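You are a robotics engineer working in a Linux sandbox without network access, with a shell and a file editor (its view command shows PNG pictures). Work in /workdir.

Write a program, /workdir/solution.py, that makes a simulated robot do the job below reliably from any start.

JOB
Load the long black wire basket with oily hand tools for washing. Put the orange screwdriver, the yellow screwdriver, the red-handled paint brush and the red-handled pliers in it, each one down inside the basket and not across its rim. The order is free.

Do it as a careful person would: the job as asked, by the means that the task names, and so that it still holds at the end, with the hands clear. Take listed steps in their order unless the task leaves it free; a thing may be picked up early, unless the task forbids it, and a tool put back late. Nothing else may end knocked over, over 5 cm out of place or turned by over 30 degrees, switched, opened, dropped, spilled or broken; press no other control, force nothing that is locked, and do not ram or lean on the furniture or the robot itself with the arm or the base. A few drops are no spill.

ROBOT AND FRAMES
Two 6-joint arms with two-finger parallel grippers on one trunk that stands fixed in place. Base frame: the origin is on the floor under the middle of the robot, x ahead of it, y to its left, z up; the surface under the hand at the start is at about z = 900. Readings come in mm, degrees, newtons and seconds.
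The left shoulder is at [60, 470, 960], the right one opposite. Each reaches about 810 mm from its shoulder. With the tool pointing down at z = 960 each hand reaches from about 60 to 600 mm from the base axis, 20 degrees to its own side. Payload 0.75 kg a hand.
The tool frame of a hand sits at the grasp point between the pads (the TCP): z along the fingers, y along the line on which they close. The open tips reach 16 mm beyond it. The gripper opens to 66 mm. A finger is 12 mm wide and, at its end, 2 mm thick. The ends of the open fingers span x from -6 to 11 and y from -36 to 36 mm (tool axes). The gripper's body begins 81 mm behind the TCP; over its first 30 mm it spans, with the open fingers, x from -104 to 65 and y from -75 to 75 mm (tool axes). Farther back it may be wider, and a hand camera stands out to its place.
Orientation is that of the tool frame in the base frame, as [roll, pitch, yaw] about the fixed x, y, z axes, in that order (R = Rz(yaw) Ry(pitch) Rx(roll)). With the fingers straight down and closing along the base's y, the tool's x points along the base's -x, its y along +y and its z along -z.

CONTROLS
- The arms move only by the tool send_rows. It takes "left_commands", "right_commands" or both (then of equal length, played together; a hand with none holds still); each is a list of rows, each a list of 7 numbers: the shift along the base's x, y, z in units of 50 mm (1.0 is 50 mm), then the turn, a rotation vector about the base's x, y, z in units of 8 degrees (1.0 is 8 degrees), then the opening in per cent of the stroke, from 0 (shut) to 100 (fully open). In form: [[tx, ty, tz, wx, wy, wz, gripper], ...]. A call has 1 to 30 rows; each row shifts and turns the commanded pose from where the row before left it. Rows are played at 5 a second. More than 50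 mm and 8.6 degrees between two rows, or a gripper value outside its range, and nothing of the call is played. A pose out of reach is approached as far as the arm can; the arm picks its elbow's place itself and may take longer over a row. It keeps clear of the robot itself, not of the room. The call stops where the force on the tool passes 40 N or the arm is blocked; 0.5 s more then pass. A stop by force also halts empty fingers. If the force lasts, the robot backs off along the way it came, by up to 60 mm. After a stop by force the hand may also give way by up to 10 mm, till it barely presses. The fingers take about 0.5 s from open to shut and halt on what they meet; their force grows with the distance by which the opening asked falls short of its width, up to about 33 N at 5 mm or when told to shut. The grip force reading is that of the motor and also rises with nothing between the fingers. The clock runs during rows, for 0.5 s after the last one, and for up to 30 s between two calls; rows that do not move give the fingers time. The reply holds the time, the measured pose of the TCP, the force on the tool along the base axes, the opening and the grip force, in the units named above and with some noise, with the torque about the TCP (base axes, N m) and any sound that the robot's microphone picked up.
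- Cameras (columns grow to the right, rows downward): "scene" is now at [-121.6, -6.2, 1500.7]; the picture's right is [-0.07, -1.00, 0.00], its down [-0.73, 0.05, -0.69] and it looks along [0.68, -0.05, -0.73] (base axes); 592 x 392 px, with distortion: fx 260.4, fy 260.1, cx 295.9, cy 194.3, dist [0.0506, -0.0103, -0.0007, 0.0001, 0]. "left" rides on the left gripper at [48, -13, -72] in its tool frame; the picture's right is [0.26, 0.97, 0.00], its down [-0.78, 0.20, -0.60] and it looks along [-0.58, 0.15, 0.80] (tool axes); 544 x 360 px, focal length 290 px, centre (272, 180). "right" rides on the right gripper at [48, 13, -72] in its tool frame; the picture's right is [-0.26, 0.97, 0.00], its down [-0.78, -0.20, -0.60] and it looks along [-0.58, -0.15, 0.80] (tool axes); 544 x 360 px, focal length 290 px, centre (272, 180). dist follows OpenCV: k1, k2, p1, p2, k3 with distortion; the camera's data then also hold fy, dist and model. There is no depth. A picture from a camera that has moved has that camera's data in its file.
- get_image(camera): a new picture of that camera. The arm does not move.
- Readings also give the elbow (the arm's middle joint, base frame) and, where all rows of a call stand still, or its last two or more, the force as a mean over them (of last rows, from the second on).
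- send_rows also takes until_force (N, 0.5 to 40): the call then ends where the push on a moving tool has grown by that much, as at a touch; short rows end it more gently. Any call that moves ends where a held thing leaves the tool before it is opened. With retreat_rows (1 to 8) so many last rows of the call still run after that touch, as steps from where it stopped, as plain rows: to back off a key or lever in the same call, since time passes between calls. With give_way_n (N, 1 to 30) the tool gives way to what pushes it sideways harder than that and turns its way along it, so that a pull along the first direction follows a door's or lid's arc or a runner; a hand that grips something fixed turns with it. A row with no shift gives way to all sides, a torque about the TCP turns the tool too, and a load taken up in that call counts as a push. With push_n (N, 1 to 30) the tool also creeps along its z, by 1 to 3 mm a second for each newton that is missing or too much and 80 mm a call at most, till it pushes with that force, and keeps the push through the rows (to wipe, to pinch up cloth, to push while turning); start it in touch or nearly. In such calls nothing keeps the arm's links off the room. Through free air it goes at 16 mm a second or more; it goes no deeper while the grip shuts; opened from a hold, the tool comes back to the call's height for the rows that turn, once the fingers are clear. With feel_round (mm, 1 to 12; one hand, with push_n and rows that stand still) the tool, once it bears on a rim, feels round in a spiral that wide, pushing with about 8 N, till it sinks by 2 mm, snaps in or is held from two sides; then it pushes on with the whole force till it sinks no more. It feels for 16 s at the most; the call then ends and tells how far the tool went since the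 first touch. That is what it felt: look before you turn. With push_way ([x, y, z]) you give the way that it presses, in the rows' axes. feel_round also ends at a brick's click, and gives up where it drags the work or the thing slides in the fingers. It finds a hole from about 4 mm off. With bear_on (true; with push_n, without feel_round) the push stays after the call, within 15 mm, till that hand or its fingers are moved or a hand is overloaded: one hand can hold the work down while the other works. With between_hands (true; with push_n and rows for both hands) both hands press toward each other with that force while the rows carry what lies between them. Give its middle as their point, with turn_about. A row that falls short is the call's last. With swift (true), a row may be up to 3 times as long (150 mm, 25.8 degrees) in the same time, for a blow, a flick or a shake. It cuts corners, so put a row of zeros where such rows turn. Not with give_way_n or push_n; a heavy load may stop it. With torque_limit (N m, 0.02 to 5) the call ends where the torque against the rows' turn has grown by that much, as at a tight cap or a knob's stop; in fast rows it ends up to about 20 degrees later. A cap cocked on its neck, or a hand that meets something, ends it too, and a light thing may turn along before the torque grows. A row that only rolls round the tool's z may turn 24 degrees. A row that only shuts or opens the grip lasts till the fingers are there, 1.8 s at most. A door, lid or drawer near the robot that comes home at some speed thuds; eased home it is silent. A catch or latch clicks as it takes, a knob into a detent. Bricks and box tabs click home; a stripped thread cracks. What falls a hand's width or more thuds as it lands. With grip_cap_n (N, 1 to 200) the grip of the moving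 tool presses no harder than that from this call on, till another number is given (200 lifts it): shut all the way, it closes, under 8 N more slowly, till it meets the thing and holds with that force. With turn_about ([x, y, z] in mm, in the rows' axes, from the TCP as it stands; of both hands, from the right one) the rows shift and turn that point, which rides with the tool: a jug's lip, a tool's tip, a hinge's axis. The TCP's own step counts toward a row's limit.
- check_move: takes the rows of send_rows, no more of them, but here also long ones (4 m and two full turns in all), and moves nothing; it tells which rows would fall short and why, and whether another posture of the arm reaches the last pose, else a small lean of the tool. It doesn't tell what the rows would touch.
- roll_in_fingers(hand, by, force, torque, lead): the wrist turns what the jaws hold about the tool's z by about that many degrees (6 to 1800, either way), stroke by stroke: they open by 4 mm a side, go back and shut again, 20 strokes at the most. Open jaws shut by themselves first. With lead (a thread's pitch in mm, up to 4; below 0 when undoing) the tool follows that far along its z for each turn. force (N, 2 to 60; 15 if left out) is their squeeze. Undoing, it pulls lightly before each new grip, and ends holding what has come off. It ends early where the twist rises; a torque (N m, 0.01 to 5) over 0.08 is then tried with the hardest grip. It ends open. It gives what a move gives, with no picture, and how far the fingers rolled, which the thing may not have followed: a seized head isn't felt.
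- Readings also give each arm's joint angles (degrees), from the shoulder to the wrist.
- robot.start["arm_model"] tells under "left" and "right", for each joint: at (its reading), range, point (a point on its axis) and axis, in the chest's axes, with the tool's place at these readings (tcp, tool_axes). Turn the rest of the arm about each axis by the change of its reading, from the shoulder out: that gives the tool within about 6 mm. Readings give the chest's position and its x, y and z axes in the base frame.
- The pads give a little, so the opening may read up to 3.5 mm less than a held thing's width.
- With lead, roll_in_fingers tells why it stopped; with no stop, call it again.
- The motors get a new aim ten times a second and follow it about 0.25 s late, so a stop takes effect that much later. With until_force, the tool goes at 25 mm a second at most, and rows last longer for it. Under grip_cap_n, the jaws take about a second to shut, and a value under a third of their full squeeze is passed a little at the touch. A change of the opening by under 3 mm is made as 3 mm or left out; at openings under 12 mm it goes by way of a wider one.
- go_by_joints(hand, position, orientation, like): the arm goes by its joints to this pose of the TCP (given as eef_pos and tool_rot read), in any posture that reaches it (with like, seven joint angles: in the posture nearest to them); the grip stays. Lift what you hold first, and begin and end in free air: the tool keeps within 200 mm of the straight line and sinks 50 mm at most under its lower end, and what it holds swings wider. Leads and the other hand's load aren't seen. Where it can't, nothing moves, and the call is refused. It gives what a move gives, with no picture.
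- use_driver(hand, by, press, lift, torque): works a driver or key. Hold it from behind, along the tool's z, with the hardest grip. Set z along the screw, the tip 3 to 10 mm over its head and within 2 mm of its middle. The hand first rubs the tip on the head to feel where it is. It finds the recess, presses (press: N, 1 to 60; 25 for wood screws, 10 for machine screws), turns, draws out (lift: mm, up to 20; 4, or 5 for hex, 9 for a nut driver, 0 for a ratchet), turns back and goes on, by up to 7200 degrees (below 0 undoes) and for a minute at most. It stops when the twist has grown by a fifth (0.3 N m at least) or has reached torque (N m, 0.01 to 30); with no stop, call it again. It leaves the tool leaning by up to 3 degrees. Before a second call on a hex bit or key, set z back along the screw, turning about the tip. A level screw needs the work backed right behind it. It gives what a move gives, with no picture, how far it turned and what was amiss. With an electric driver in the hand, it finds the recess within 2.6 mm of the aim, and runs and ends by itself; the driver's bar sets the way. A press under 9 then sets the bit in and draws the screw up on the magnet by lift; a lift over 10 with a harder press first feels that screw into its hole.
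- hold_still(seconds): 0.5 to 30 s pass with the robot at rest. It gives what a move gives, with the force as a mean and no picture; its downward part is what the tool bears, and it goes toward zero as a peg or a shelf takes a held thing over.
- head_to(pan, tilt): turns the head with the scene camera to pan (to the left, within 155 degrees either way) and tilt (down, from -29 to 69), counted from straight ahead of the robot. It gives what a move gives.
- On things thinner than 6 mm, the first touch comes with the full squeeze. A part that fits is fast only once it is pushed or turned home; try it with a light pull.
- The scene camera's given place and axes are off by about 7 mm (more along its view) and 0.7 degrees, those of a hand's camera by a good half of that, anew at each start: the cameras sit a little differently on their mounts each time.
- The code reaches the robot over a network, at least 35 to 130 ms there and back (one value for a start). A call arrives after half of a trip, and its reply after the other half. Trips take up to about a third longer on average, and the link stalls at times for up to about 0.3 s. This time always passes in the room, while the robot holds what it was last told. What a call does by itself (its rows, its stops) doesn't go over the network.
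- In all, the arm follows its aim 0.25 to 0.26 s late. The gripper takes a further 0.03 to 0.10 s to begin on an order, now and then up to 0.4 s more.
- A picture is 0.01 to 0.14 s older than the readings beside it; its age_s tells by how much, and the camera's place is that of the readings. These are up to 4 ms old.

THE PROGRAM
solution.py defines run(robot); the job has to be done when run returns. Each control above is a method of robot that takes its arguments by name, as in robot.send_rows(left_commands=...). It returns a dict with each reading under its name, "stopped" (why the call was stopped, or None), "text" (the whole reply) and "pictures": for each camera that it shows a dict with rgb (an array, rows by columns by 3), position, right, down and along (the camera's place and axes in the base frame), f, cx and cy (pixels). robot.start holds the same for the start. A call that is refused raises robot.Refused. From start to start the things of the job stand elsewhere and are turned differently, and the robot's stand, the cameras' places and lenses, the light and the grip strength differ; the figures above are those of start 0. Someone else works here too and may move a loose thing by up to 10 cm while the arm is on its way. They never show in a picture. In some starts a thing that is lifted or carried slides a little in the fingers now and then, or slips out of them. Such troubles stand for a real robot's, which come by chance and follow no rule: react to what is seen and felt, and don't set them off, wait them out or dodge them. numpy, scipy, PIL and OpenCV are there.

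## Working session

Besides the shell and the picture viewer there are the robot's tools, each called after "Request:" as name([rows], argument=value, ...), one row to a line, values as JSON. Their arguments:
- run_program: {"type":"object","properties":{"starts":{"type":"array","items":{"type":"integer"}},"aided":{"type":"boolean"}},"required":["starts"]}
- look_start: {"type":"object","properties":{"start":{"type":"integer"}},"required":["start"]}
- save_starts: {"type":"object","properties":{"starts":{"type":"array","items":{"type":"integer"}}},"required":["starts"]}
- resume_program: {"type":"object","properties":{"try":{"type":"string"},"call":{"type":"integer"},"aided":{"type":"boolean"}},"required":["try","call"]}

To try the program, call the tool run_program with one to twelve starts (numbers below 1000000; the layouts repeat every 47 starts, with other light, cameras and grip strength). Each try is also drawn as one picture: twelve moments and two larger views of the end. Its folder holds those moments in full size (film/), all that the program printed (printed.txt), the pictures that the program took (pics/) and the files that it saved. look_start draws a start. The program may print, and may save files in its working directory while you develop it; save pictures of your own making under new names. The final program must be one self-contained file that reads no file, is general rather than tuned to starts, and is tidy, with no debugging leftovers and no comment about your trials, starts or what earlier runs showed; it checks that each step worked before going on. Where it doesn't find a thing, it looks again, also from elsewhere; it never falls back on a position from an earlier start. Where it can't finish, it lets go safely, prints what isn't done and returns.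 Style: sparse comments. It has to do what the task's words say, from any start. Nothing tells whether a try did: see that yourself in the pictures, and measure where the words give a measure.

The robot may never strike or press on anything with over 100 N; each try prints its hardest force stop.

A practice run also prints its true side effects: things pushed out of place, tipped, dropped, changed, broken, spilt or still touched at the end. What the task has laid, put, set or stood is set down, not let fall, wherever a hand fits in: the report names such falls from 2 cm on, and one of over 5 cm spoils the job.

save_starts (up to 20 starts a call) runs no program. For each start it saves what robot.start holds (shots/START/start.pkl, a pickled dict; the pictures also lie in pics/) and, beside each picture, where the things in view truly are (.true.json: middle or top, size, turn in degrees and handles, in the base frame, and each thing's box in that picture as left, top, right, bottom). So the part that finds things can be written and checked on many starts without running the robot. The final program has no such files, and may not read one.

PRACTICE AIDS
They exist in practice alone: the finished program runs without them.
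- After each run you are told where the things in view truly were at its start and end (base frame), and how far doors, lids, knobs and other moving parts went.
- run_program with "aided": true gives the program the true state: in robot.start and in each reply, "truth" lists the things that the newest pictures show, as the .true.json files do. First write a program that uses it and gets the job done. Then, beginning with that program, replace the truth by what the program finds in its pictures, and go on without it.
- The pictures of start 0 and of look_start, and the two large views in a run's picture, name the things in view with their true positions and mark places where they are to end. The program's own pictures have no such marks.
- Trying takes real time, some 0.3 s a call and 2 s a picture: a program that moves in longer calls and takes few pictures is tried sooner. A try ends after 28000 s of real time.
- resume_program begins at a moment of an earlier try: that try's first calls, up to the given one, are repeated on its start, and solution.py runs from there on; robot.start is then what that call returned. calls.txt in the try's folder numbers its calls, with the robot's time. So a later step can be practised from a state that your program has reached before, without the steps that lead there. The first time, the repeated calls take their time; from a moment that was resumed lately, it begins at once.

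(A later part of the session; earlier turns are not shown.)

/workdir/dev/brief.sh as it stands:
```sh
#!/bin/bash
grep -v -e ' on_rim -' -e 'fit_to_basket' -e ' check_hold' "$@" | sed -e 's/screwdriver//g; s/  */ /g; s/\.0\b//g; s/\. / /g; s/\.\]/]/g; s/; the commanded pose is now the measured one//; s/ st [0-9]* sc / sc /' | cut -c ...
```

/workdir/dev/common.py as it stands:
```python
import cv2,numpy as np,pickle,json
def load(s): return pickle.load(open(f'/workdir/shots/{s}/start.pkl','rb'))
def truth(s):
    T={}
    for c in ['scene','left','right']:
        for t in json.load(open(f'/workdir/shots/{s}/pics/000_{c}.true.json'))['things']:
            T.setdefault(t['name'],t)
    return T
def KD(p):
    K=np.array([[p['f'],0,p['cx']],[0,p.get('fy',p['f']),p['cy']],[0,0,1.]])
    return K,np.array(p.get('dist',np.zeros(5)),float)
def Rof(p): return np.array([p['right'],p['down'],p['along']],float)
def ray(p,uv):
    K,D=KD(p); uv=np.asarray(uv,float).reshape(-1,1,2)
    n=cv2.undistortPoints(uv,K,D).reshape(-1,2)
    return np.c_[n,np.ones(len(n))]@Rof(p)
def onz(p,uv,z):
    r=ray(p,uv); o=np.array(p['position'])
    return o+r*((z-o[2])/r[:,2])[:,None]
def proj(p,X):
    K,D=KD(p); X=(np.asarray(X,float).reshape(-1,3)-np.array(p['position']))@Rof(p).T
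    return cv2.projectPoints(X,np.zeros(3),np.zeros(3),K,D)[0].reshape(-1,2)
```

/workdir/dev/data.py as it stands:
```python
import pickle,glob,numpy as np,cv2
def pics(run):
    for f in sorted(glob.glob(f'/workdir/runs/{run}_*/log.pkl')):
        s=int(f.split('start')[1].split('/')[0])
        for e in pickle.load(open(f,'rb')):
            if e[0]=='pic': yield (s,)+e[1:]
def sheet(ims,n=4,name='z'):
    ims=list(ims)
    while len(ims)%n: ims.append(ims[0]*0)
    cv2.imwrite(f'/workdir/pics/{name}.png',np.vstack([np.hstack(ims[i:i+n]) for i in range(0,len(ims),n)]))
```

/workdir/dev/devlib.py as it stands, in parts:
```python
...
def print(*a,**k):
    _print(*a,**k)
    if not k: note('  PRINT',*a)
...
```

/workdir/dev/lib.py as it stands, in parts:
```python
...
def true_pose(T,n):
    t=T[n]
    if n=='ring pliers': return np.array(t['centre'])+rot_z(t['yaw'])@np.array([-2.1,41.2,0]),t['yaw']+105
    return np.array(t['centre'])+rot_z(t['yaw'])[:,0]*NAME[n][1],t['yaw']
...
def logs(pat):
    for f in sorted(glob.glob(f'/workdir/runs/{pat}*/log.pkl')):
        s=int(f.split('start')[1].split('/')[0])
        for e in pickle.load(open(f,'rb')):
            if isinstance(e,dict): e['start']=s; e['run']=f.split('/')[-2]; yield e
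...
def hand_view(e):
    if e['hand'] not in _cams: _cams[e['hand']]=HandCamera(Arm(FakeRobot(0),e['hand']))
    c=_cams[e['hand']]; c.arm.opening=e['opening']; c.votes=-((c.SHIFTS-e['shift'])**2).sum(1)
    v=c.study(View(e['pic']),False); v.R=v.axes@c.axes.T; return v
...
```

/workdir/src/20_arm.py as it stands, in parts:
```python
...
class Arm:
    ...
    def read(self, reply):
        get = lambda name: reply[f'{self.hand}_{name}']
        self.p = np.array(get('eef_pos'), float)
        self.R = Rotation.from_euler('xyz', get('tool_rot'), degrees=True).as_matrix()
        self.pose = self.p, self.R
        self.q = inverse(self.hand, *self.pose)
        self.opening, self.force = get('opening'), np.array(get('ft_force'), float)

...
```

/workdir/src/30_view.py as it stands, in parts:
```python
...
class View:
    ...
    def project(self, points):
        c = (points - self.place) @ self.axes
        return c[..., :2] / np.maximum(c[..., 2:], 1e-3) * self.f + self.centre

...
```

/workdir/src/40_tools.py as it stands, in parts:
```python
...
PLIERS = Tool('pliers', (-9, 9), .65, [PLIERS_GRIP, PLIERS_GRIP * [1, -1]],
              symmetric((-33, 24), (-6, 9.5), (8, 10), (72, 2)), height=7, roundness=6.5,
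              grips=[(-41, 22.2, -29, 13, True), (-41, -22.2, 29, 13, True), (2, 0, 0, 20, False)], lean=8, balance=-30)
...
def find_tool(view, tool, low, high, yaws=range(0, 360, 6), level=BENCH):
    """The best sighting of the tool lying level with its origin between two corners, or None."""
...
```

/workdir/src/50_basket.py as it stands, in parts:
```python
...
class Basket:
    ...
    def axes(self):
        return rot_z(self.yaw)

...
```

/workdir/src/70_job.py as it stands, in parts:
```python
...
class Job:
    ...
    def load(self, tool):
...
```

View /workdir/pics/z.png

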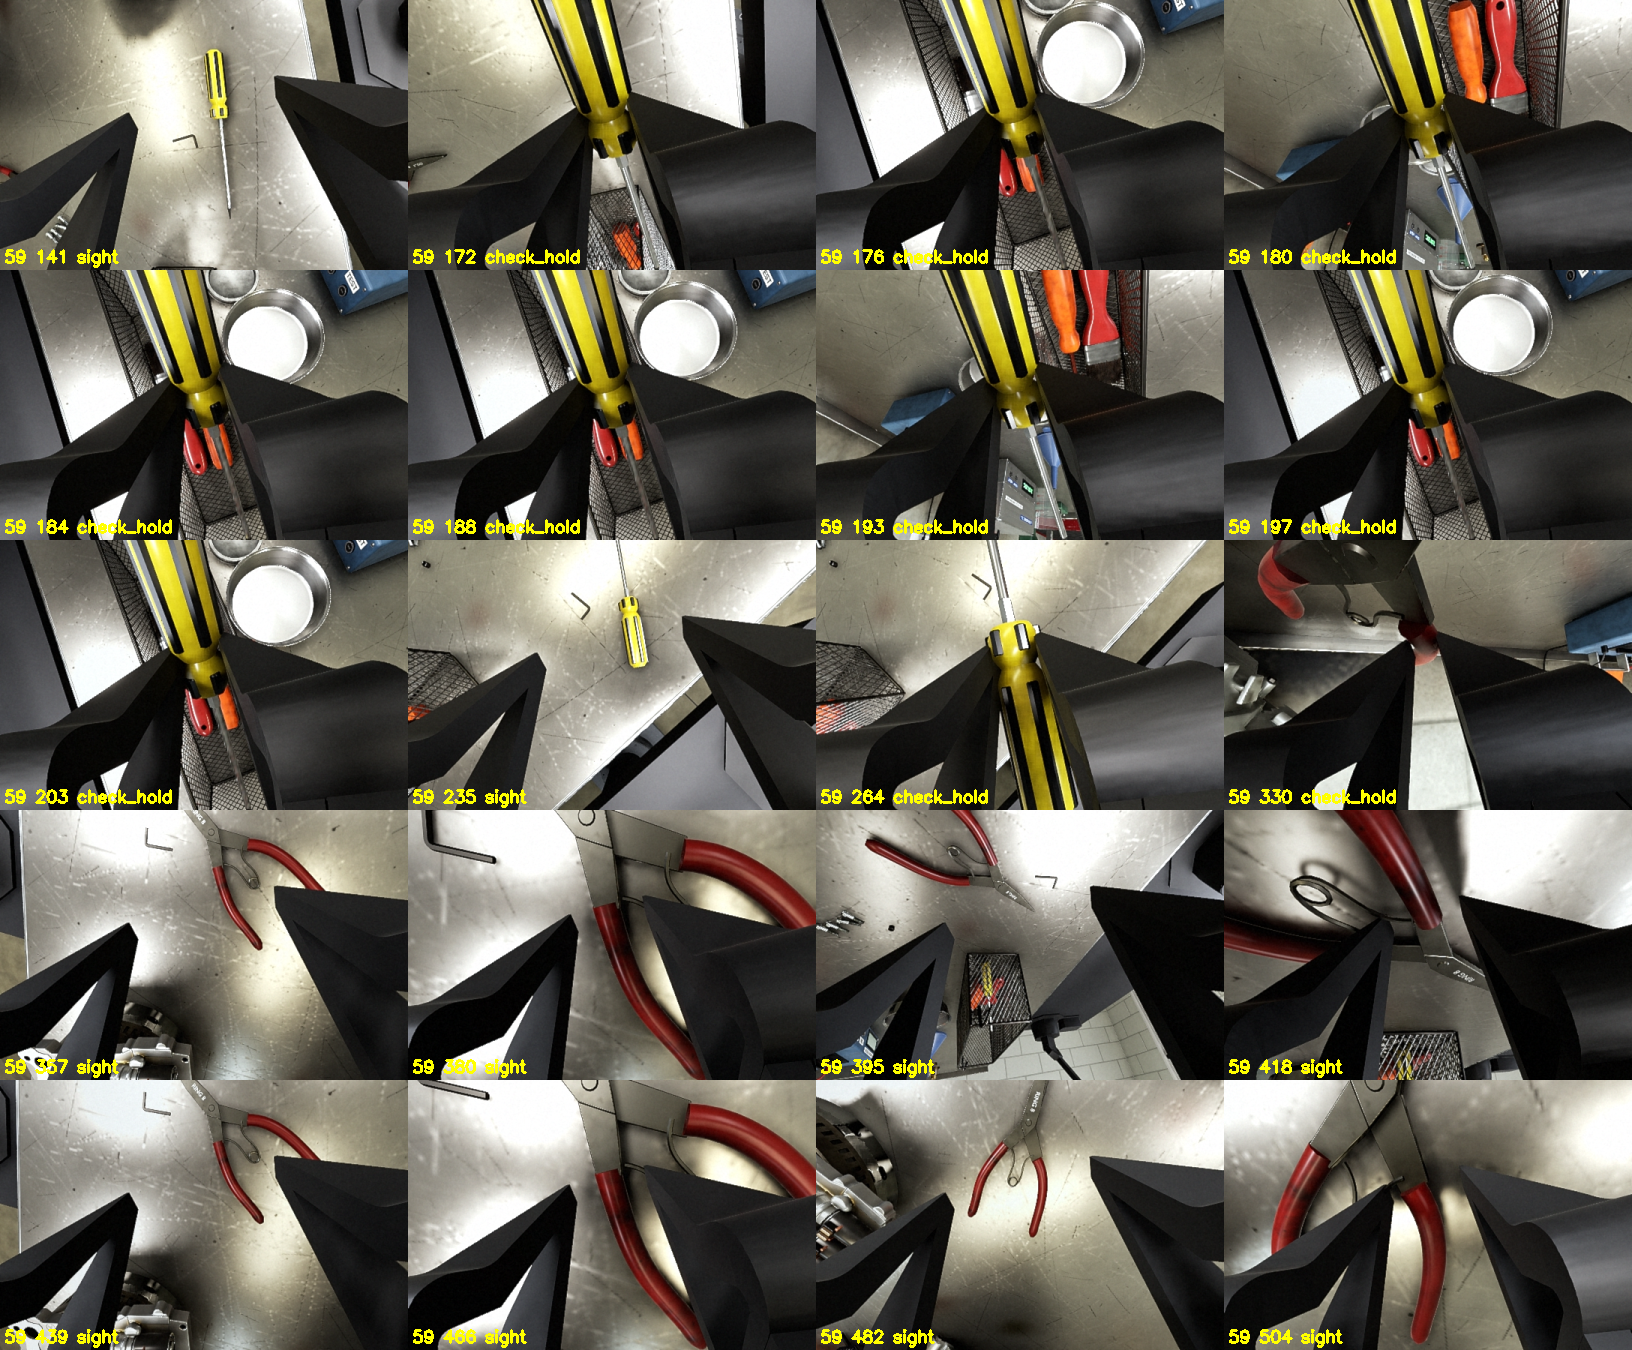

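```bash
cd /workdir && python3 - <<'E'
import pickle
L=pickle.load(open('runs/023_start59/log.pkl','rb'))
last=None
for e in L:
    t=e['truth'].get('hex key')
    k=(t['centre'],t['yaw']) if t else None
    if k!=last: print(e['n'],e['kind'],k,t and t['t'],t and t['size']); last=k
print(t)
E
for s in 72 75 47; do echo == $s; dev/brief.sh runs/023_start$s/notes.txt | grep -v -e ' sight S' -e ' inspect' ; done
```

```text
3 scene ([404.0, -384.0, 902.0], -175.0) 5.5 [34.0, 20.0, 4.0]
{'name': 'hex key', 'centre': [404.0, -384.0, 902.0], 'size': [34.0, 20.0, 4.0], 'yaw': -175.0, 'tilt': 0, 'foot_top_z': [900.0, 904.0], 't': 670.6}
== 72
 3 BASKET B([454 39] 3.5 0.71) [453, 33, 905]
 12 36s locate S([363 -19 917] -91 seen 1.00 m 0.54 f 0.50 sc 0.90) orange T([360, -49, 920] yaw -90 tilt 3 z [896, 944])
 12 36s plan_pick H(left ora t-0 l30 -) S([363 -19 917] -91 seen 1.00 m 0.54 f 0.50 sc 0.90)
 35 65s touch_down - p[359 -12 931] op 55.1 F[-6 12 1] exp 934
 41 69s touch_down - p[362 -14 928] op 41.4 F[-2 4 6] exp 928
 44 74s grasp S([363 -11 922] -95 seen 0.57 m 0.82 f 0.46 sc 1.12) p[ 267 -7 1078] op 31.9 F[ 1 0 -10]
 45 74s find_in_hand S([ 271 -6 1076] -90 seen 0.49 m 0.79 f 0.00 sc 0.32) op 31.9 p[ 268 -6 1079] T([267, -43, 1072] yaw -92 tilt 7 z [1049, 1095])
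 49 84s find_in_hand S([ 458 90 1185] 92 seen 0.50 m 0.67 f 0.00 sc 0.24) op 31.9 p[ 458 93 1190] T([452, 112, 1166] yaw 98 tilt 50 z [1065, 1267])
 55 88s find_in_hand S([ 466 85 1177] 87 seen 0.35 m 0.84 f 0.00 sc 0.32) op 25.5 p[ 465 89 1187] T([463, 109, 1164] yaw 92 tilt 36 z [1075, 1253])
 61 93s find_in_hand S([ 467 45 1113] 87 seen 0.36 m 0.83 f 0.00 sc 0.31) op 25.5 p[ 467 50 1122] T([465, 70, 1099] yaw 93 tilt 36 z [1011, 1188])
 68 104s put_in - D(c162 [ 456 93 1185]->[ 461 6 1040] z[ 2 -6 -8]) T([446, 40, 924] yaw 102 tilt 3 z [900, 948])
 74 119s locate - orange T([446, 40, 924] yaw 102 tilt 3 z [900, 948])
 76 126s locate S([322 301 909] -89 seen 1.00 m 0.91 f 0.84 sc 1.58) paint brush T([326, 262, 908] yaw -90 tilt 0 z [900, 917])
 76 126s plan_pick H(left pai t-33 l0 +) S([322 301 909] -89 seen 1.00 m 0.91 f 0.84 sc 1.58)
 85 142s sight - 
 PRINT paint brush: it is no longer under the hand
 88 149s locate S([352 238 909] -84 seen 1.00 m 0.87 f 0.80 sc 1.45) paint brush T([359, 200, 908] yaw -85 tilt 0 z [900, 917])
 88 149s plan_pick H(left pai t33 l0 -) S([352 238 909] -84 seen 1.00 m 0.87 f 0.80 sc 1.45)
112 176s touch_down - p[358 234 918] op 44.1 F[ 0 -1 5] exp 918
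116 181s grasp S([355 237 908] -89 seen 0.78 m 0.95 f 0.80 sc 1.38) p[ 354 339 1074] op 21.7 F[ 1 -2 -9]
117 181s find_in_hand S([ 354 344 1065] -89 seen 0.36 m 0.93 f 0.00 sc 0.37) op 21.7 p[ 355 340 1074] T([358, 301, 1063] yaw -85 tilt 5 z [1044, 1081])
120 184s find_in_hand S([ 446 243 1152] -82 seen 0.34 m 0.99 f 0.00 sc 0.40) op 21.7 p[ 443 234 1157] T([449, 206, 1128] yaw -81 tilt 40 z [1051, 1204])
123 186s find_in_hand S([ 453 240 1153] -88 seen 0.36 m 0.99 f 0.00 sc 0.41) op 21.7 p[ 450 232 1159] T([453, 203, 1129] yaw -86 tilt 40 z [1053, 1205])
127 190s find_in_hand S([ 452 175 1097] -85 seen 0.35 m 0.99 f 0.00 sc 0.40) op 21.7 p[ 449 166 1101] T([452, 138, 1069] yaw -84 tilt 43 z [989, 1149])
137 204s put_in - D(c135 [ 441 235 1158]->[ 450 78 1027] z[ 3 -1 -10]) T([452, 78, 931] yaw -91 tilt 11 z [901, 961])
142 219s locate - paint brush T([452, 78, 931] yaw -91 tilt 11 z [901, 961])
144 226s locate S([ 413 -338 912] 160 seen 1.00 m 0.91 f 0.86 sc 1.70) yellow T([377, -323, 913] yaw 160 tilt 2 z [898, 929])
144 226s plan_pick H(right yel t-11 l0 +) S([ 413 -338 912] 160 seen 1.00 m 0.91 f 0.86 sc 1.70)
168 253s touch_down - p[ 416 -335 918] op 40.3 F[ 1 -2 10] exp 917
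172 258s grasp S([ 412 -334 912] 160 seen 1.00 m 0.97 f 0.91 sc 1.77) p[ 444 -346 1073] op 16 F[-16 -3 -9]
173 258s find_in_hand S([ 442 -344 1069] 159 seen 0.43 m 0.96 f 0.00 sc 0.43) op 16 p[ 444 -345 1074] T([407, -331, 1069] yaw 158 tilt 3 z [1054, 1085])
176 263s find_in_hand S([ 478 -111 1092] 94 seen 0.44 m 1.00 f 0.00 sc 0.46) op 16 p[ 476 -114 1096] T([476, -72, 1097] yaw 94 tilt 23 z [1063, 1131])
182 266s find_in_hand S([ 471 -109 1100] 94 seen 0.44 m 0.99 f 0.00 sc 0.46) op 16 p[ 469 -112 1104] T([469, -69, 1106] yaw 94 tilt 25 z [1070, 1141])
186 269s find_in_hand S([ 470 -67 1068] 94 seen 0.44 m 1.00 f 0.00 sc 0.46) op 16 p[ 468 -71 1073] T([468, -28, 1075] yaw 94 tilt 25 z [1037, 1114])
193 280s put_in - D(c185 [ 476 -115 1097]->[ 470 -21 1019] z[ 3 4 -9]) T([490, 23, 914] yaw 92 tilt 90 z [904, 924])
199 296s locate - yellow T([490, 23, 914] yaw 92 tilt 90 z [904, 924])
201 303s locate S([ 590 -509 907] 47 seen 1.00 m 0.77 f 0.39 sc 1.01) pliers T([546, -530, 906] yaw -58 tilt 0 z [899, 914])
201 303s plan_pick H(right pli t-33 l0 -) S([ 590 -509 907] 47 seen 1.00 m 0.77 f 0.39 sc 1.01)
229 333s touch_down - p[ 572 -545 912] op 34.6 F[-14 2 4] exp 916
 STOP call 233 stopped in row 8 (right hand): the held thing left the tool
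 PRINT pliers: stopped in row 8 (right hand): the held thing left the tool
241 357s locate S([ 603 -484 907] 44 seen 1.00 m 0.80 f 0.41 sc 1.04) pliers T([556, -505, 906] yaw -61 tilt 0 z [899, 914])
241 357s plan_pick H(right pli t22 l0 +) S([ 603 -484 907] 44 seen 1.00 m 0.80 f 0.41 sc 1.04)
272 395s touch_down - p[ 582 -523 916] op 33.8 F[13 1 5] exp 919
 STOP call 276 stopped in row 7 (right hand): the held thing left the tool
 PRINT pliers: stopped in row 7 (right hand): the held thing left the tool
284 417s locate S([ 612 -469 907] 42 seen 1.00 m 0.81 f 0.44 sc 1.14) pliers T([565, -488, 906] yaw -65 tilt 0 z [899, 914])
284 417s plan_pick H(right pli t-0 l0 -) S([ 612 -469 907] 42 seen 1.00 m 0.81 f 0.44 sc 1.14)
316 454s touch_down - p[ 588 -508 916] op 34.6 F[-5 1 2] exp 917
320 459s grasp S([ 603 -466 907] 45 seen 0.35 m 0.94 f 0.31 sc 0.90) p[ 559 -506 1075] op 13.3 F[13 -2 -2]
321 459s find_in_hand S([ 574 -464 1066] 44 seen 0.26 m 0.96 f 0.00 sc 0.33) op 13.3 p[ 558 -505 1075] T([535, -484, 1067] yaw -66 tilt 2 z [1056, 1078])
324 465s find_in_hand S([ 451 34 1170] 100 seen 0.26 m 0.93 f 0.00 sc 0.31) op 13.3 p[ 460 -6 1171] T([451, 6, 1141] yaw -42 tilt 62 z [1053, 1230])
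330 469s find_in_hand S([ 451 33 1181] 97 seen 0.26 m 0.96 f 0.00 sc 0.32) op 13.3 p[ 457 -8 1181] T([449, 5, 1152] yaw -46 tilt 65 z [1061, 1243])
336 473s find_in_hand S([ 450 31 1129] 96 seen 0.26 m 0.96 f 0.00 sc 0.33) op 13.3 p[ 456 -9 1133] T([448, 3, 1103] yaw -45 tilt 64 z [1013, 1193])
346 486s put_in - D(c215 [ 464 -12 1173]->[ 464 -12 1073] z[ 9 2 -5]) T([443, -16, 948] yaw -13 tilt 22 z [900, 997])
352 504s locate - pliers T([443, -16, 948] yaw -13 tilt 22 z [900, 997])
 PRINT All four tools are in the basket.
== 75
 3 BASKET B([ 470 -174] -2.7 0.72) None
 14 46s locate S([303 -45 917] -83 seen 1.00 m 0.65 f 0.50 sc 1.00) orange T([313, -72, 920] yaw -81 tilt 3 z [896, 944])
 14 46s plan_pick H(right ora t-11 l0 +) S([303 -45 917] -83 seen 1.00 m 0.65 f 0.50 sc 1.00)
 43 81s touch_down - p[307 -31 912] op 48.8 F[0 2 6] exp 913
 48 87s grasp S([307 -35 913] -80 seen 1.00 m 0.91 f 0.83 sc 1.50) p[ 280 -48 1076] op 27.9 F[ 0 -0 -10]
 49 87s find_in_hand S([ 280 -50 1075] -81 seen 0.60 m 0.84 f 0.00 sc 0.42) op 27.9 p[ 280 -48 1076] T([289, -92, 1079] yaw -81 tilt 3 z [1055, 1103])
 52 90s find_in_hand S([ 471 -207 1178] -93 seen 0.66 m 0.88 f 0.00 sc 0.47) op 27.9 p[ 471 -207 1180] T([470, -240, 1155] yaw -93 tilt 37 z [1064, 1247])
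 56 93s find_in_hand S([ 471 -196 1177] -92 seen 0.66 m 0.87 f 0.00 sc 0.46) op 27.9 p[ 471 -196 1179] T([470, -228, 1154] yaw -93 tilt 37 z [1063, 1246])
 62 98s find_in_hand S([ 471 -196 1113] -92 seen 0.66 m 0.88 f 0.00 sc 0.47) op 27.9 p[ 471 -196 1116] T([470, -228, 1091] yaw -93 tilt 37 z [1000, 1182])
 70 110s put_in - D(c146 [ 471 -205 1177]->[ 471 -205 1030] z[ 2 5 -9]) T([497, -196, 920] yaw -85 tilt 90 z [904, 935])
 75 124s locate - orange T([497, -196, 920] yaw -85 tilt 90 z [904, 935])
 77 130s locate S([377 203 909] 54 seen 1.00 m 0.92 f 0.78 sc 1.53) paint brush T([405, 234, 908] yaw 53 tilt 0 z [900, 917])
 77 130s plan_pick H(left pai t-0 l0 -) S([377 203 909] 54 seen 1.00 m 0.92 f 0.78 sc 1.53)
100 160s touch_down - p[390 209 916] op 44.1 F[ 8 -6 13] exp 916
104 165s grasp S([384 203 909] 50 seen 0.71 m 0.99 f 0.72 sc 1.37) p[ 389 210 1067] op 23.8 F[ -8 8 -11]
105 165s find_in_hand S([ 383 205 1059] 50 seen 0.33 m 0.94 f 0.00 sc 0.37) op 23.8 p[ 388 210 1067] T([405, 234, 1060] yaw 53 tilt 1 z [1051, 1069])
105 165s plan_relay S([309 73 909] 80 seen 0.00 m 0.00 f 0.00 sc 0.00) 
118 185s touch_down - p[311 80 916] op 23.6 F[ 3 -6 9] exp 916
 PRINT paint brush: the basket is out of reach with this hold
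127 206s locate S([305 72 909] 84 seen 1.00 m 0.75 f 0.62 sc 1.21) paint brush T([314, 111, 908] yaw 84 tilt 0 z [900, 917])
127 206s plan_pick H(right pai t22 l0 -) S([305 72 909] 84 seen 1.00 m 0.75 f 0.62 sc 1.21)
156 234s touch_down - p[312 84 915] op 43.9 F[2 4 4] exp 916
160 239s grasp S([309 76 906] 85 seen 0.65 m 0.98 f 0.75 sc 1.30) p[ 305 15 1075] op 23.2 F[ 2 4 -6]
161 239s find_in_hand S([ 304 -2 1060] 85 seen 0.40 m 0.37 f 0.00 sc 0.03) op 23.2 p[ 305 15 1075] T([310, 40, 1054] yaw 85 tilt 34 z [984, 1124])
161 239s plan_relay S([309 76 909] 85 seen 0.00 m 0.00 f 0.00 sc 0.00) 
174 256s touch_down - p[311 85 914] op 22 F[2 2 9] exp 919
 PRINT paint brush: it is not in the fingers as it was taken
183 281s locate S([307 76 909] 84 seen 1.00 m 0.75 f 0.58 sc 1.16) paint brush T([315, 116, 908] yaw 84 tilt 0 z [900, 917])
183 281s plan_pick H(right pai t-22 l0 +) S([307 76 909] 84 seen 1.00 m 0.75 f 0.58 sc 1.16)
209 311s touch_down - p[314 85 912] op 44.1 F[ 0 -1 3] exp 912
213 316s grasp S([312 84 904] 85 seen 0.85 m 0.94 f 0.74 sc 1.37) p[ 308 20 1074] op 21.5 F[-0 -0 -9]
214 316s find_in_hand S([ 308 22 1065] 85 seen 0.44 m 0.96 f 0.00 sc 0.42) op 21.5 p[ 308 20 1074] T([314, 53, 1064] yaw 84 tilt 20 z [1019, 1109])
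217 321s find_in_hand S([ 458 -398 1145] 87 seen 0.45 m 0.76 f 0.00 sc 0.30) op 21.3 p[ 458 -398 1156] T([458, -372, 1126] yaw 88 tilt 46 z [1039, 1212])
220 322s find_in_hand S([ 458 -388 1144] 88 seen 0.45 m 0.75 f 0.00 sc 0.30) op 21.3 p[ 457 -389 1155] T([457, -363, 1125] yaw 89 tilt 46 z [1038, 1211])
226 328s find_in_hand S([ 461 -313 1078] 90 seen 0.47 m 0.80 f 0.00 sc 0.33) op 21.3 p[ 461 -310 1088] T([461, -286, 1059] yaw 89 tilt 46 z [973, 1145])
234 342s put_in - D(c106 [ 458 -399 1153]->[ 465 -225 1008] z[ -0 -1 -10]) T([462, -215, 912] yaw 96 tilt 0 z [904, 921])
239 355s locate - paint brush T([462, -215, 912] yaw 96 tilt 0 z [904, 921])
241 362s locate S([ 361 -289 912] 68 seen 1.00 m 0.75 f 0.57 sc 1.08) yellow T([329, -372, 913] yaw -111 tilt 2 z [898, 929])
241 362s plan_pick H(right yel t-33 l15 +) S([ 361 -289 912] 68 seen 1.00 m 0.75 f 0.57 sc 1.08)
245 368s plan_pick H(right yel t-33 l0 -) S([ 342 -337 912] -110 seen 1.00 m 0.89 f 0.76 sc 1.62)
269 388s touch_down - p[ 344 -340 914] op 40.5 F[-4 -2 7] exp 917
273 393s grasp S([ 344 -337 913] -110 seen 0.71 m 1.00 f 0.71 sc 1.62) p[ 306 -440 1071] op 19.4 F[ 2 2 -9]
274 393s find_in_hand S([ 307 -438 1067] -109 seen 0.44 m 0.89 f 0.00 sc 0.39) op 19.4 p[ 307 -440 1072] T([295, -473, 1070] yaw -108 tilt 4 z [1052, 1089])
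278 403s find_in_hand S([ 459 -309 1113] 88 seen 0.43 m 0.84 f 0.00 sc 0.35) op 19.4 p[ 460 -299 1123] T([461, -273, 1147] yaw 86 tilt 45 z [1065, 1229])
284 407s find_in_hand S([ 459 -289 1126] 90 seen 0.46 m 0.85 f 0.00 sc 0.37) op 19.4 p[ 459 -290 1131] T([459, -263, 1154] yaw 89 tilt 43 z [1074, 1234])
287 409s find_in_hand S([ 459 -258 1070] 91 seen 0.47 m 0.90 f 0.00 sc 0.41) op 19.4 p[ 459 -257 1076] T([459, -230, 1099] yaw 90 tilt 43 z [1019, 1179])
294 420s put_in - D(c140 [ 460 -298 1127]->[ 464 -227 1007] z[ 0 1 -10]) T([427, -155, 928] yaw 90 tilt 170 z [904, 951])
299 433s locate - yellow T([427, -155, 928] yaw 90 tilt 170 z [904, 951])
301 440s locate S([ 640 -564 907] -64 seen 0.80 m 0.78 f 0.41 sc 1.02) pliers T([628, -518, 906] yaw -171 tilt 0 z [899, 914])
301 440s plan_pick H(right pli t-22 l0 +) S([ 640 -564 907] -64 seen 0.80 m 0.78 f 0.41 sc 1.02)
332 472s touch_down - p[ 596 -530 917] op 34 F[-6 2 6] exp 919
336 477s grasp S([ 638 -562 909] -63 seen 0.75 m 0.93 f 0.55 sc 1.20) p[ 544 -495 1075] op 13.5 F[ 1 -1 -10]
337 477s find_in_hand S([ 583 -528 1069] -67 seen 0.54 m 0.95 f 0.00 sc 0.46) op 13.5 p[ 544 -495 1075] T([576, -484, 1064] yaw -176 tilt 0 z [1056, 1072])
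341 486s find_in_hand S([ 468 -146 1129] 92 seen 0.57 m 0.93 f 0.00 sc 0.47) op 13.5 p[ 472 -170 1174] T([465, -195, 1143] yaw 21 tilt 67 z [1084, 1203])
347 490s find_in_hand S([ 464 -138 1129] 94 seen 0.57 m 0.95 f 0.00 sc 0.48) op 13.5 p[ 472 -163 1174] T([464, -188, 1144] yaw 22 tilt 65 z [1084, 1204])
350 492s find_in_hand S([ 465 -141 1073] 93 seen 0.55 m 0.94 f 0.00 sc 0.46) op 13.5 p[ 471 -165 1118] T([463, -190, 1089] yaw 22 tilt 65 z [1028, 1149])
360 504s put_in - D(c161 [ 472 -174 1171]->[ 472 -174 1051] z[ 7 -2 -7]) T([465, -198, 926] yaw -12 tilt 8 z [902, 950])
366 519s locate - pliers T([465, -198, 926] yaw -12 tilt 8 z [902, 950])
 PRINT All four tools are in the basket.
== 47
 3 BASKET B([443 -68] -0.3 0.59) None
 14 40s locate S([262 6 917] 97 seen 1.00 m 0.52 f 0.53 sc 1.06) orange T([261, 33, 920] yaw 96 tilt 3 z [896, 944])
 14 40s plan_pick H(right ora t-33 l0 +) S([262 6 917] 97 seen 1.00 m 0.52 f 0.53 sc 1.06)
 40 72s touch_down - p[270 -6 919] op 49.1 F[ -7 -13 2] exp 915
 45 78s grasp S([269 -4 916] 95 seen 0.90 m 0.84 f 0.69 sc 1.26) p[ 279 -111 1078] op 26.9 F[ -1 1 -11]
 46 78s find_in_hand S([ 280 -109 1080] 95 seen 0.37 m 0.79 f 0.00 sc 0.30) op 26.9 p[ 280 -112 1079] T([275, -72, 1079] yaw 95 tilt 3 z [1055, 1103])
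 49 82s find_in_hand S([ 445 -290 1149] 91 seen 0.37 m 0.66 f 0.00 sc 0.22) op 26.9 p[ 444 -295 1152] T([444, -260, 1136] yaw 89 tilt 28 z [1061, 1212])
 52 83s find_in_hand S([ 446 -296 1156] 90 seen 0.49 m 0.64 f 0.00 sc 0.23) op 26.9 p[ 445 -297 1159] T([446, -262, 1142] yaw 88 tilt 28 z [1067, 1218])
 55 86s find_in_hand S([ 445 -213 1089] 90 seen 0.37 m 0.66 f 0.00 sc 0.22) op 26.9 p[ 444 -217 1090] T([445, -181, 1074] yaw 88 tilt 28 z [998, 1149])
 64 100s put_in - D(c126 [ 443 -297 1153]->[ 444 -118 1004] z[ 0 1 -10]) T([421, -89, 924] yaw 88 tilt 3 z [900, 948])
 69 113s locate - orange T([421, -89, 924] yaw 88 tilt 3 z [900, 948])
 71 119s locate S([427 239 909] 90 seen 1.00 m 0.69 f 0.63 sc 1.12) paint brush T([426, 271, 908] yaw 91 tilt 0 z [900, 917])
 71 119s plan_pick H(left pai t22 l2 +) S([427 239 909] 90 seen 1.00 m 0.69 f 0.63 sc 1.12)
 98 148s touch_down - p[423 240 914] op 44.5 F[ 6 -1 12] exp 915
102 154s grasp S([422 233 904] 88 seen 0.94 m 0.98 f 0.70 sc 1.41) p[ 418 307 1069] op 24.6 F[-0 -1 -9]
103 154s find_in_hand S([ 417 297 1060] 87 seen 0.62 m 0.92 f 0.00 sc 0.49) op 24.6 p[ 417 306 1070] T([420, 334, 1065] yaw 89 tilt 1 z [1055, 1075])
106 158s find_in_hand S([ 444 -14 1168] 86 seen 0.61 m 0.88 f 0.00 sc 0.45) op 24.6 p[ 445 1 1170] T([450, 23, 1153] yaw 92 tilt 40 z [1076, 1230])
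112 162s find_in_hand S([ 442 -14 1170] 86 seen 0.62 m 0.87 f 0.00 sc 0.45) op 24.6 p[ 444 0 1172] T([449, 23, 1156] yaw 92 tilt 39 z [1079, 1233])
118 167s find_in_hand S([ 442 -44 1120] 86 seen 0.62 m 0.86 f 0.00 sc 0.43) op 24.6 p[ 444 -30 1123] T([451, -7, 1105] yaw 92 tilt 40 z [1028, 1183])
128 179s put_in - D(c177 [ 444 2 1170]->[ 443 -68 1054] z[ 0 -9 -5]) T([456, -53, 912] yaw 88 tilt 0 z [904, 921])
134 196s locate - paint brush T([456, -53, 912] yaw 88 tilt 0 z [904, 921])
136 202s locate S([ 331 -298 912] 80 seen 1.00 m 0.80 f 0.69 sc 1.17) yellow T([323, -393, 913] yaw -100 tilt 2 z [898, 929])
136 202s plan_pick H(right yel t-33 l0 +) S([ 331 -298 912] 80 seen 1.00 m 0.80 f 0.69 sc 1.17)
140 210s plan_pick H(right yel t-22 l-7 +) S([ 322 -348 912] -100 seen 1.00 m 1.00 f 0.93 sc 1.88)
165 243s touch_down - p[ 325 -350 917] op 41.7 F[-8 -1 6] exp 917
170 246s touch_down - p[ 326 -351 916] op 30 F[-5 -2 7] exp 916
 STOP call 173 stopped in row 8 (right hand): the held thing left the tool
 PRINT yellow : stopped in row 8 (right hand): the held thing left the tool
181 268s locate S([ 332 -292 912] 85 seen 1.00 m 0.84 f 0.75 sc 1.25) yellow T([332, -388, 913] yaw -95 tilt 2 z [898, 929])
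181 268s plan_pick H(right yel t22 l0 -) S([ 332 -292 912] 85 seen 1.00 m 0.84 f 0.75 sc 1.25)
185 274s plan_pick H(right yel t-0 l0 -) S([ 328 -342 911] -95 seen 1.00 m 0.98 f 0.88 sc 1.75)
207 302s touch_down - p[ 334 -351 917] op 41.3 F[ 4 1 14] exp 918
211 307s grasp S([ 335 -348 914] -97 seen 0.60 m 1.00 f 0.63 sc 1.40) p[ 327 -352 1074] op 15.6 F[ 1 -1 -10]
212 307s find_in_hand S([ 328 -352 1071] -97 seen 0.33 m 0.85 f 0.00 sc 0.32) op 15.6 p[ 328 -352 1075] T([325, -391, 1072] yaw -96 tilt 4 z [1054, 1090])
215 311s find_in_hand S([ 464 -110 1159] -88 seen 0.34 m 0.88 f 0.00 sc 0.33) op 15.6 p[ 462 -112 1164] T([461, -136, 1134] yaw -89 tilt 39 z [1060, 1208])
221 315s find_in_hand S([ 458 -112 1161] -88 seen 0.33 m 0.85 f 0.00 sc 0.31) op 15.6 p[ 456 -114 1166] T([456, -138, 1136] yaw -89 tilt 38 z [1063, 1209])
227 320s find_in_hand S([ 458 -73 1108] -89 seen 0.33 m 0.90 f 0.00 sc 0.34) op 15.6 p[ 456 -77 1111] T([456, -100, 1081] yaw -88 tilt 39 z [1006, 1155])
234 330s put_in - D(c154 [ 455 -112 1164]->[ 455 -31 1029] z[ 2 6 -8]) T([476, -47, 934] yaw -79 tilt 90 z [916, 952])
240 345s locate - yellow T([476, -47, 934] yaw -79 tilt 90 z [916, 952])
242 352s locate S([ 545 -434 907] -160 seen 1.00 m 0.68 f 0.44 sc 1.02) pliers T([599, -441, 906] yaw 94 tilt 0 z [899, 914])
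242 352s plan_pick H(right pli t-11 l0 +) S([ 545 -434 907] -160 seen 1.00 m 0.68 f 0.44 sc 1.02)
271 382s touch_down - p[ 586 -405 916] op 33.5 F[30 5 15] exp 918
275 387s grasp S([ 553 -443 908] -161 seen 0.75 m 1.00 f 0.62 sc 1.29) p[ 533 -395 1075] op 13.3 F[35 7 13]
276 387s find_in_hand S([ 495 -431 1067] -162 seen 0.57 m 0.99 f 0.00 sc 0.52) op 13.3 p[ 533 -395 1075] T([541, -428, 1066] yaw 91 tilt 0 z [1057, 1074])
279 393s find_in_hand S([ 441 -111 1122] 92 seen 0.55 m 0.95 f 0.00 sc 0.47) op 13.3 p[ 446 -134 1168] T([437, -148, 1145] yaw 37 tilt 71 z [1079, 1211])
283 395s find_in_hand S([ 441 -108 1126] 92 seen 0.55 m 0.95 f 0.00 sc 0.47) op 13.3 p[ 446 -131 1174] T([438, -145, 1150] yaw 38 tilt 72 z [1085, 1216])
289 400s find_in_hand S([ 437 -77 1081] 97 seen 0.63 m 0.89 f 0.00 sc 0.46) op 13.3 p[ 447 -102 1130] T([438, -115, 1106] yaw 36 tilt 71 z [1043, 1169])
299 412s put_in - D(c198 [ 446 -131 1169]->[ 446 -70 1068] z[ 8 -2 -5]) T([450, -59, 933] yaw -10 tilt 23 z [895, 970])
305 427s locate - pliers T([450, -59, 933] yaw -10 tilt 23 z [895, 970])
 PRINT All four tools are in the basket.
```

```bash
cd /workdir && cat dev/lib.py dev/t_held.py && python3 - <<'E'
import pickle,cv2,numpy as np
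L=pickle.load(open('runs/023_start59/log.pkl','rb'))
ims=[]
for e in L:
    if e['kind']=='scene' and e['n'] in (3,137,227,228,229,296,348,349,387,388,431,474,475,476,535,536,544):
        im=e['pic']['rgb'][150:250,390:510,::-1]; im=cv2.resize(im,None,fx=3,fy=3,interpolation=cv2.INTER_CUBIC); cv2.putText(im,str(e['n']),(4,20),0,.7,(0,255,255),2); ims.append(im)
print([e['n'] for e in L if e['kind']=='scene'])
import sys; sys.path.insert(0,'dev'); from data import sheet
sheet(ims,4)
E
```

```text
import sys,glob,time; sys.path.insert(0,'/workdir/dev')
import common
from data import *
for _f in sorted(glob.glob('/workdir/src/[1-7]*.py')): exec(compile(open(_f).read(),_f,'exec'))
np.set_printoptions(precision=1,suppress=True,linewidth=200)
NAME={'orange screwdriver':(ORANGE,-30),'yellow screwdriver':(YELLOW,-36.5),'paint brush':(BRUSH,-35),'ring pliers':(PLIERS,0)}
def true_pose(T,n):
    t=T[n]
    if n=='ring pliers': return np.array(t['centre'])+rot_z(t['yaw'])@np.array([-2.1,41.2,0]),t['yaw']+105
    return np.array(t['centre'])+rot_z(t['yaw'])[:,0]*NAME[n][1],t['yaw']
class FakeRobot:
    def __init__(s,n): s.start=common.load(n)
    def get_image(s,camera): return {'pictures':{camera:s.pic}}
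def draw_tool(im,v,tool,point,yaw,col=(0,255,0),k=1):
    for p in tool.handle+[tool.blade]:
        X=point+np.pad(p,((0,0),(0,1)))@rot_z(yaw).T
        cv2.polylines(im,[np.rint(v.project(X).clip(-2000,2000)*k*8).astype(np.int32)],True,col,1,cv2.LINE_AA,3)
import pickle
BYNAME={t.name:t for t in TOOLS}
def logs(pat):
    for f in sorted(glob.glob(f'/workdir/runs/{pat}*/log.pkl')):
        s=int(f.split('start')[1].split('/')[0])
        for e in pickle.load(open(f,'rb')):
            if isinstance(e,dict): e['start']=s; e['run']=f.split('/')[-2]; yield e
_cams={}
def hand_view(e):
    if e['hand'] not in _cams: _cams[e['hand']]=HandCamera(Arm(FakeRobot(0),e['hand']))
    c=_cams[e['hand']]; c.arm.opening=e['opening']; c.votes=-((c.SHIFTS-e['shift'])**2).sum(1)
    v=c.study(View(e['pic']),False); v.R=v.axes@c.axes.T; return v
def draw_sighting(im,v,tool,f,col=(0,255,0),k=1):
    for p in tool.handle+[tool.blade]:
        X=f.point+np.pad(outline([p],3.)[0][:,:2],((0,0),(0,1)))@f.axes.T; X=X[(X-v.place)@v.axes[:,2]>10]
        if len(X): cv2.polylines(im,[np.rint(v.project(X).clip(-2000,2000)*k*8).astype(np.int32)],True,col,1,cv2.LINE_AA,3)
exec(open('/workdir/dev/lib.py').read())
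ims=[]; show=eval(sys.argv[2]) if len(sys.argv)>2 else ()
for e in logs(sys.argv[1]):
    if e['kind']!='hand' or not len(e['load']): continue
    tool=BYNAME[e['hold'][0]]; place,G=e['hold'][1:]; v=hand_view(e); p,R=v.hand
    A=R@G.T; o=p-A@place; t0=time.time(); f=find_in_hand(v,tool,(o,A)); dt=time.time()-t0
    T=R.T@f.axes@A.T@R; sh=R.T@(f.point+f.axes@place-p)
    t=e['truth'][tool.name.replace('pliers','ring pliers')]; pitch=lambda A:np.degrees(np.arcsin(A[2,0])); tilt=lambda A:np.degrees(np.arccos(A[2,2]))
    low=lambda o,A:(o[2]+tool.balls@A[2]-tool.radii).min()
    print(e['start'],e['n'],tool.name[:3],'+' if G[0,0]>0 else '-',sh.round(),turn_between(np.eye(3),T).round(),'seen %.2f m %.2f st %.0f | tilt nom %.0f fit %.0f true %d | low %.0f %.0f %d'%(f.seen,f.match,f.strain,tilt(A),tilt(f.axes),t['tilt'],low(o,A),low(f.point,f.axes),t['foot_top_z'][0]))
    if show(e) if callable(show) else (e['start'],e['n']) in show:
        im=e['pic']['rgb'][:,:,::-1].copy(); draw_sighting(im,v,tool,Sighting(o,A),(255,128,0)); draw_sighting(im,v,tool,f); ims.append(cv2.resize(im,(408,270),interpolation=cv2.INTER_AREA))
print(dt)
if ims: sheet(ims,4)
[3, 12, 16, 49, 55, 61, 67, 74, 79, 82, 110, 116, 119, 124, 132, 137, 140, 144, 175, 179, 183, 187, 192, 196, 202, 228, 234, 267, 273, 279, 284, 291, 296, 299, 349, 356, 388, 394, 422, 430, 431, 438, 475, 481, 510, 513, 519, 523, 528, 536, 544]
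```

View /workdir/pics/z.png

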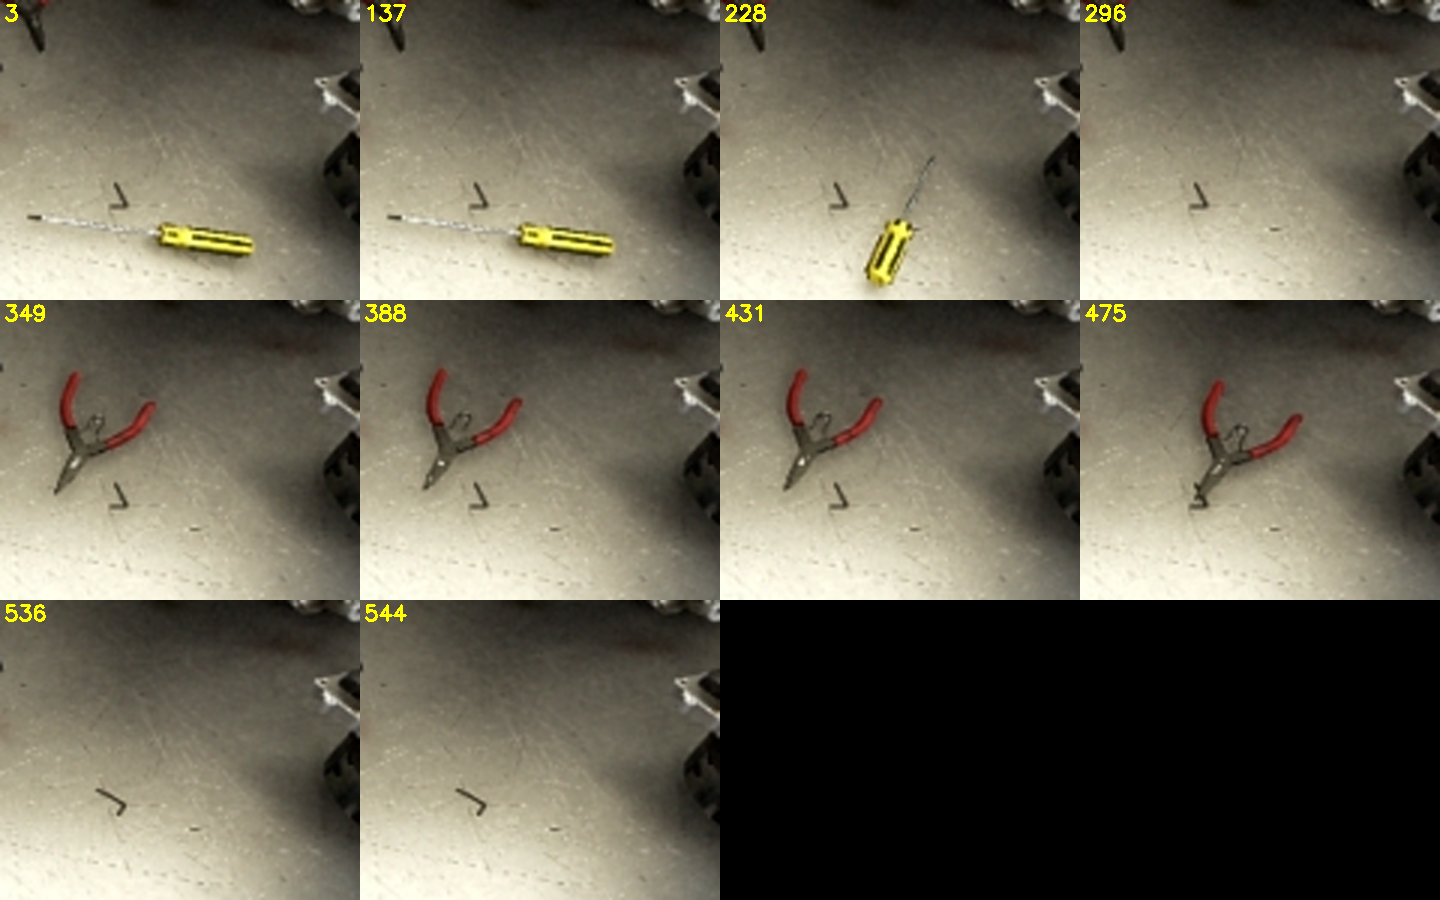

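```bash
cd /workdir && cat > dev/t_rect.py <<'E'
exec(open('/workdir/dev/lib.py').read())
ims=[]
for e in logs('023'):
    if e['kind']=='hand' and (e['start'],e['n']) in eval(sys.argv[1]):
        v=hand_view(e); p0,yaw=true_pose(e['truth'],'ring pliers')
        s=find_tool(v,PLIERS,p0[:2]-40,p0[:2]+40,yaw+np.arange(-12,13,4))
        k=5; xs,ys=np.arange(-110,20,1/k),np.arange(50,-50,-1/k)
        G=np.stack([*np.meshgrid(xs,ys),np.zeros((len(ys),len(xs)))],-1)
        uv=v.project(s.point+G@s.axes.T).astype(np.float32)
        im=cv2.remap(e['pic']['rgb'][:,:,::-1].copy(),uv[...,0],uv[...,1],cv2.INTER_CUBIC)
        px=lambda P:np.rint(np.stack([(P[:,0]+110)*k,(50-P[:,1])*k],1)).astype(np.int32)
        for x in range(-100,20,10):
            for y in range(-40,50,10): cv2.circle(im,tuple(px(np.array([[x,y]]))[0].tolist()),2 if (x%50 or y) else 4,(0,255,255),-1)
        for p in PLIERS.handle: cv2.polylines(im,[px(p)],True,(0,255,0))
        ims.append(im)
sheet(ims,2)
E
python3 dev/t_rect.py '[(59,489),(59,366),(59,405),(59,493)]'
```

```text
(no output)
```

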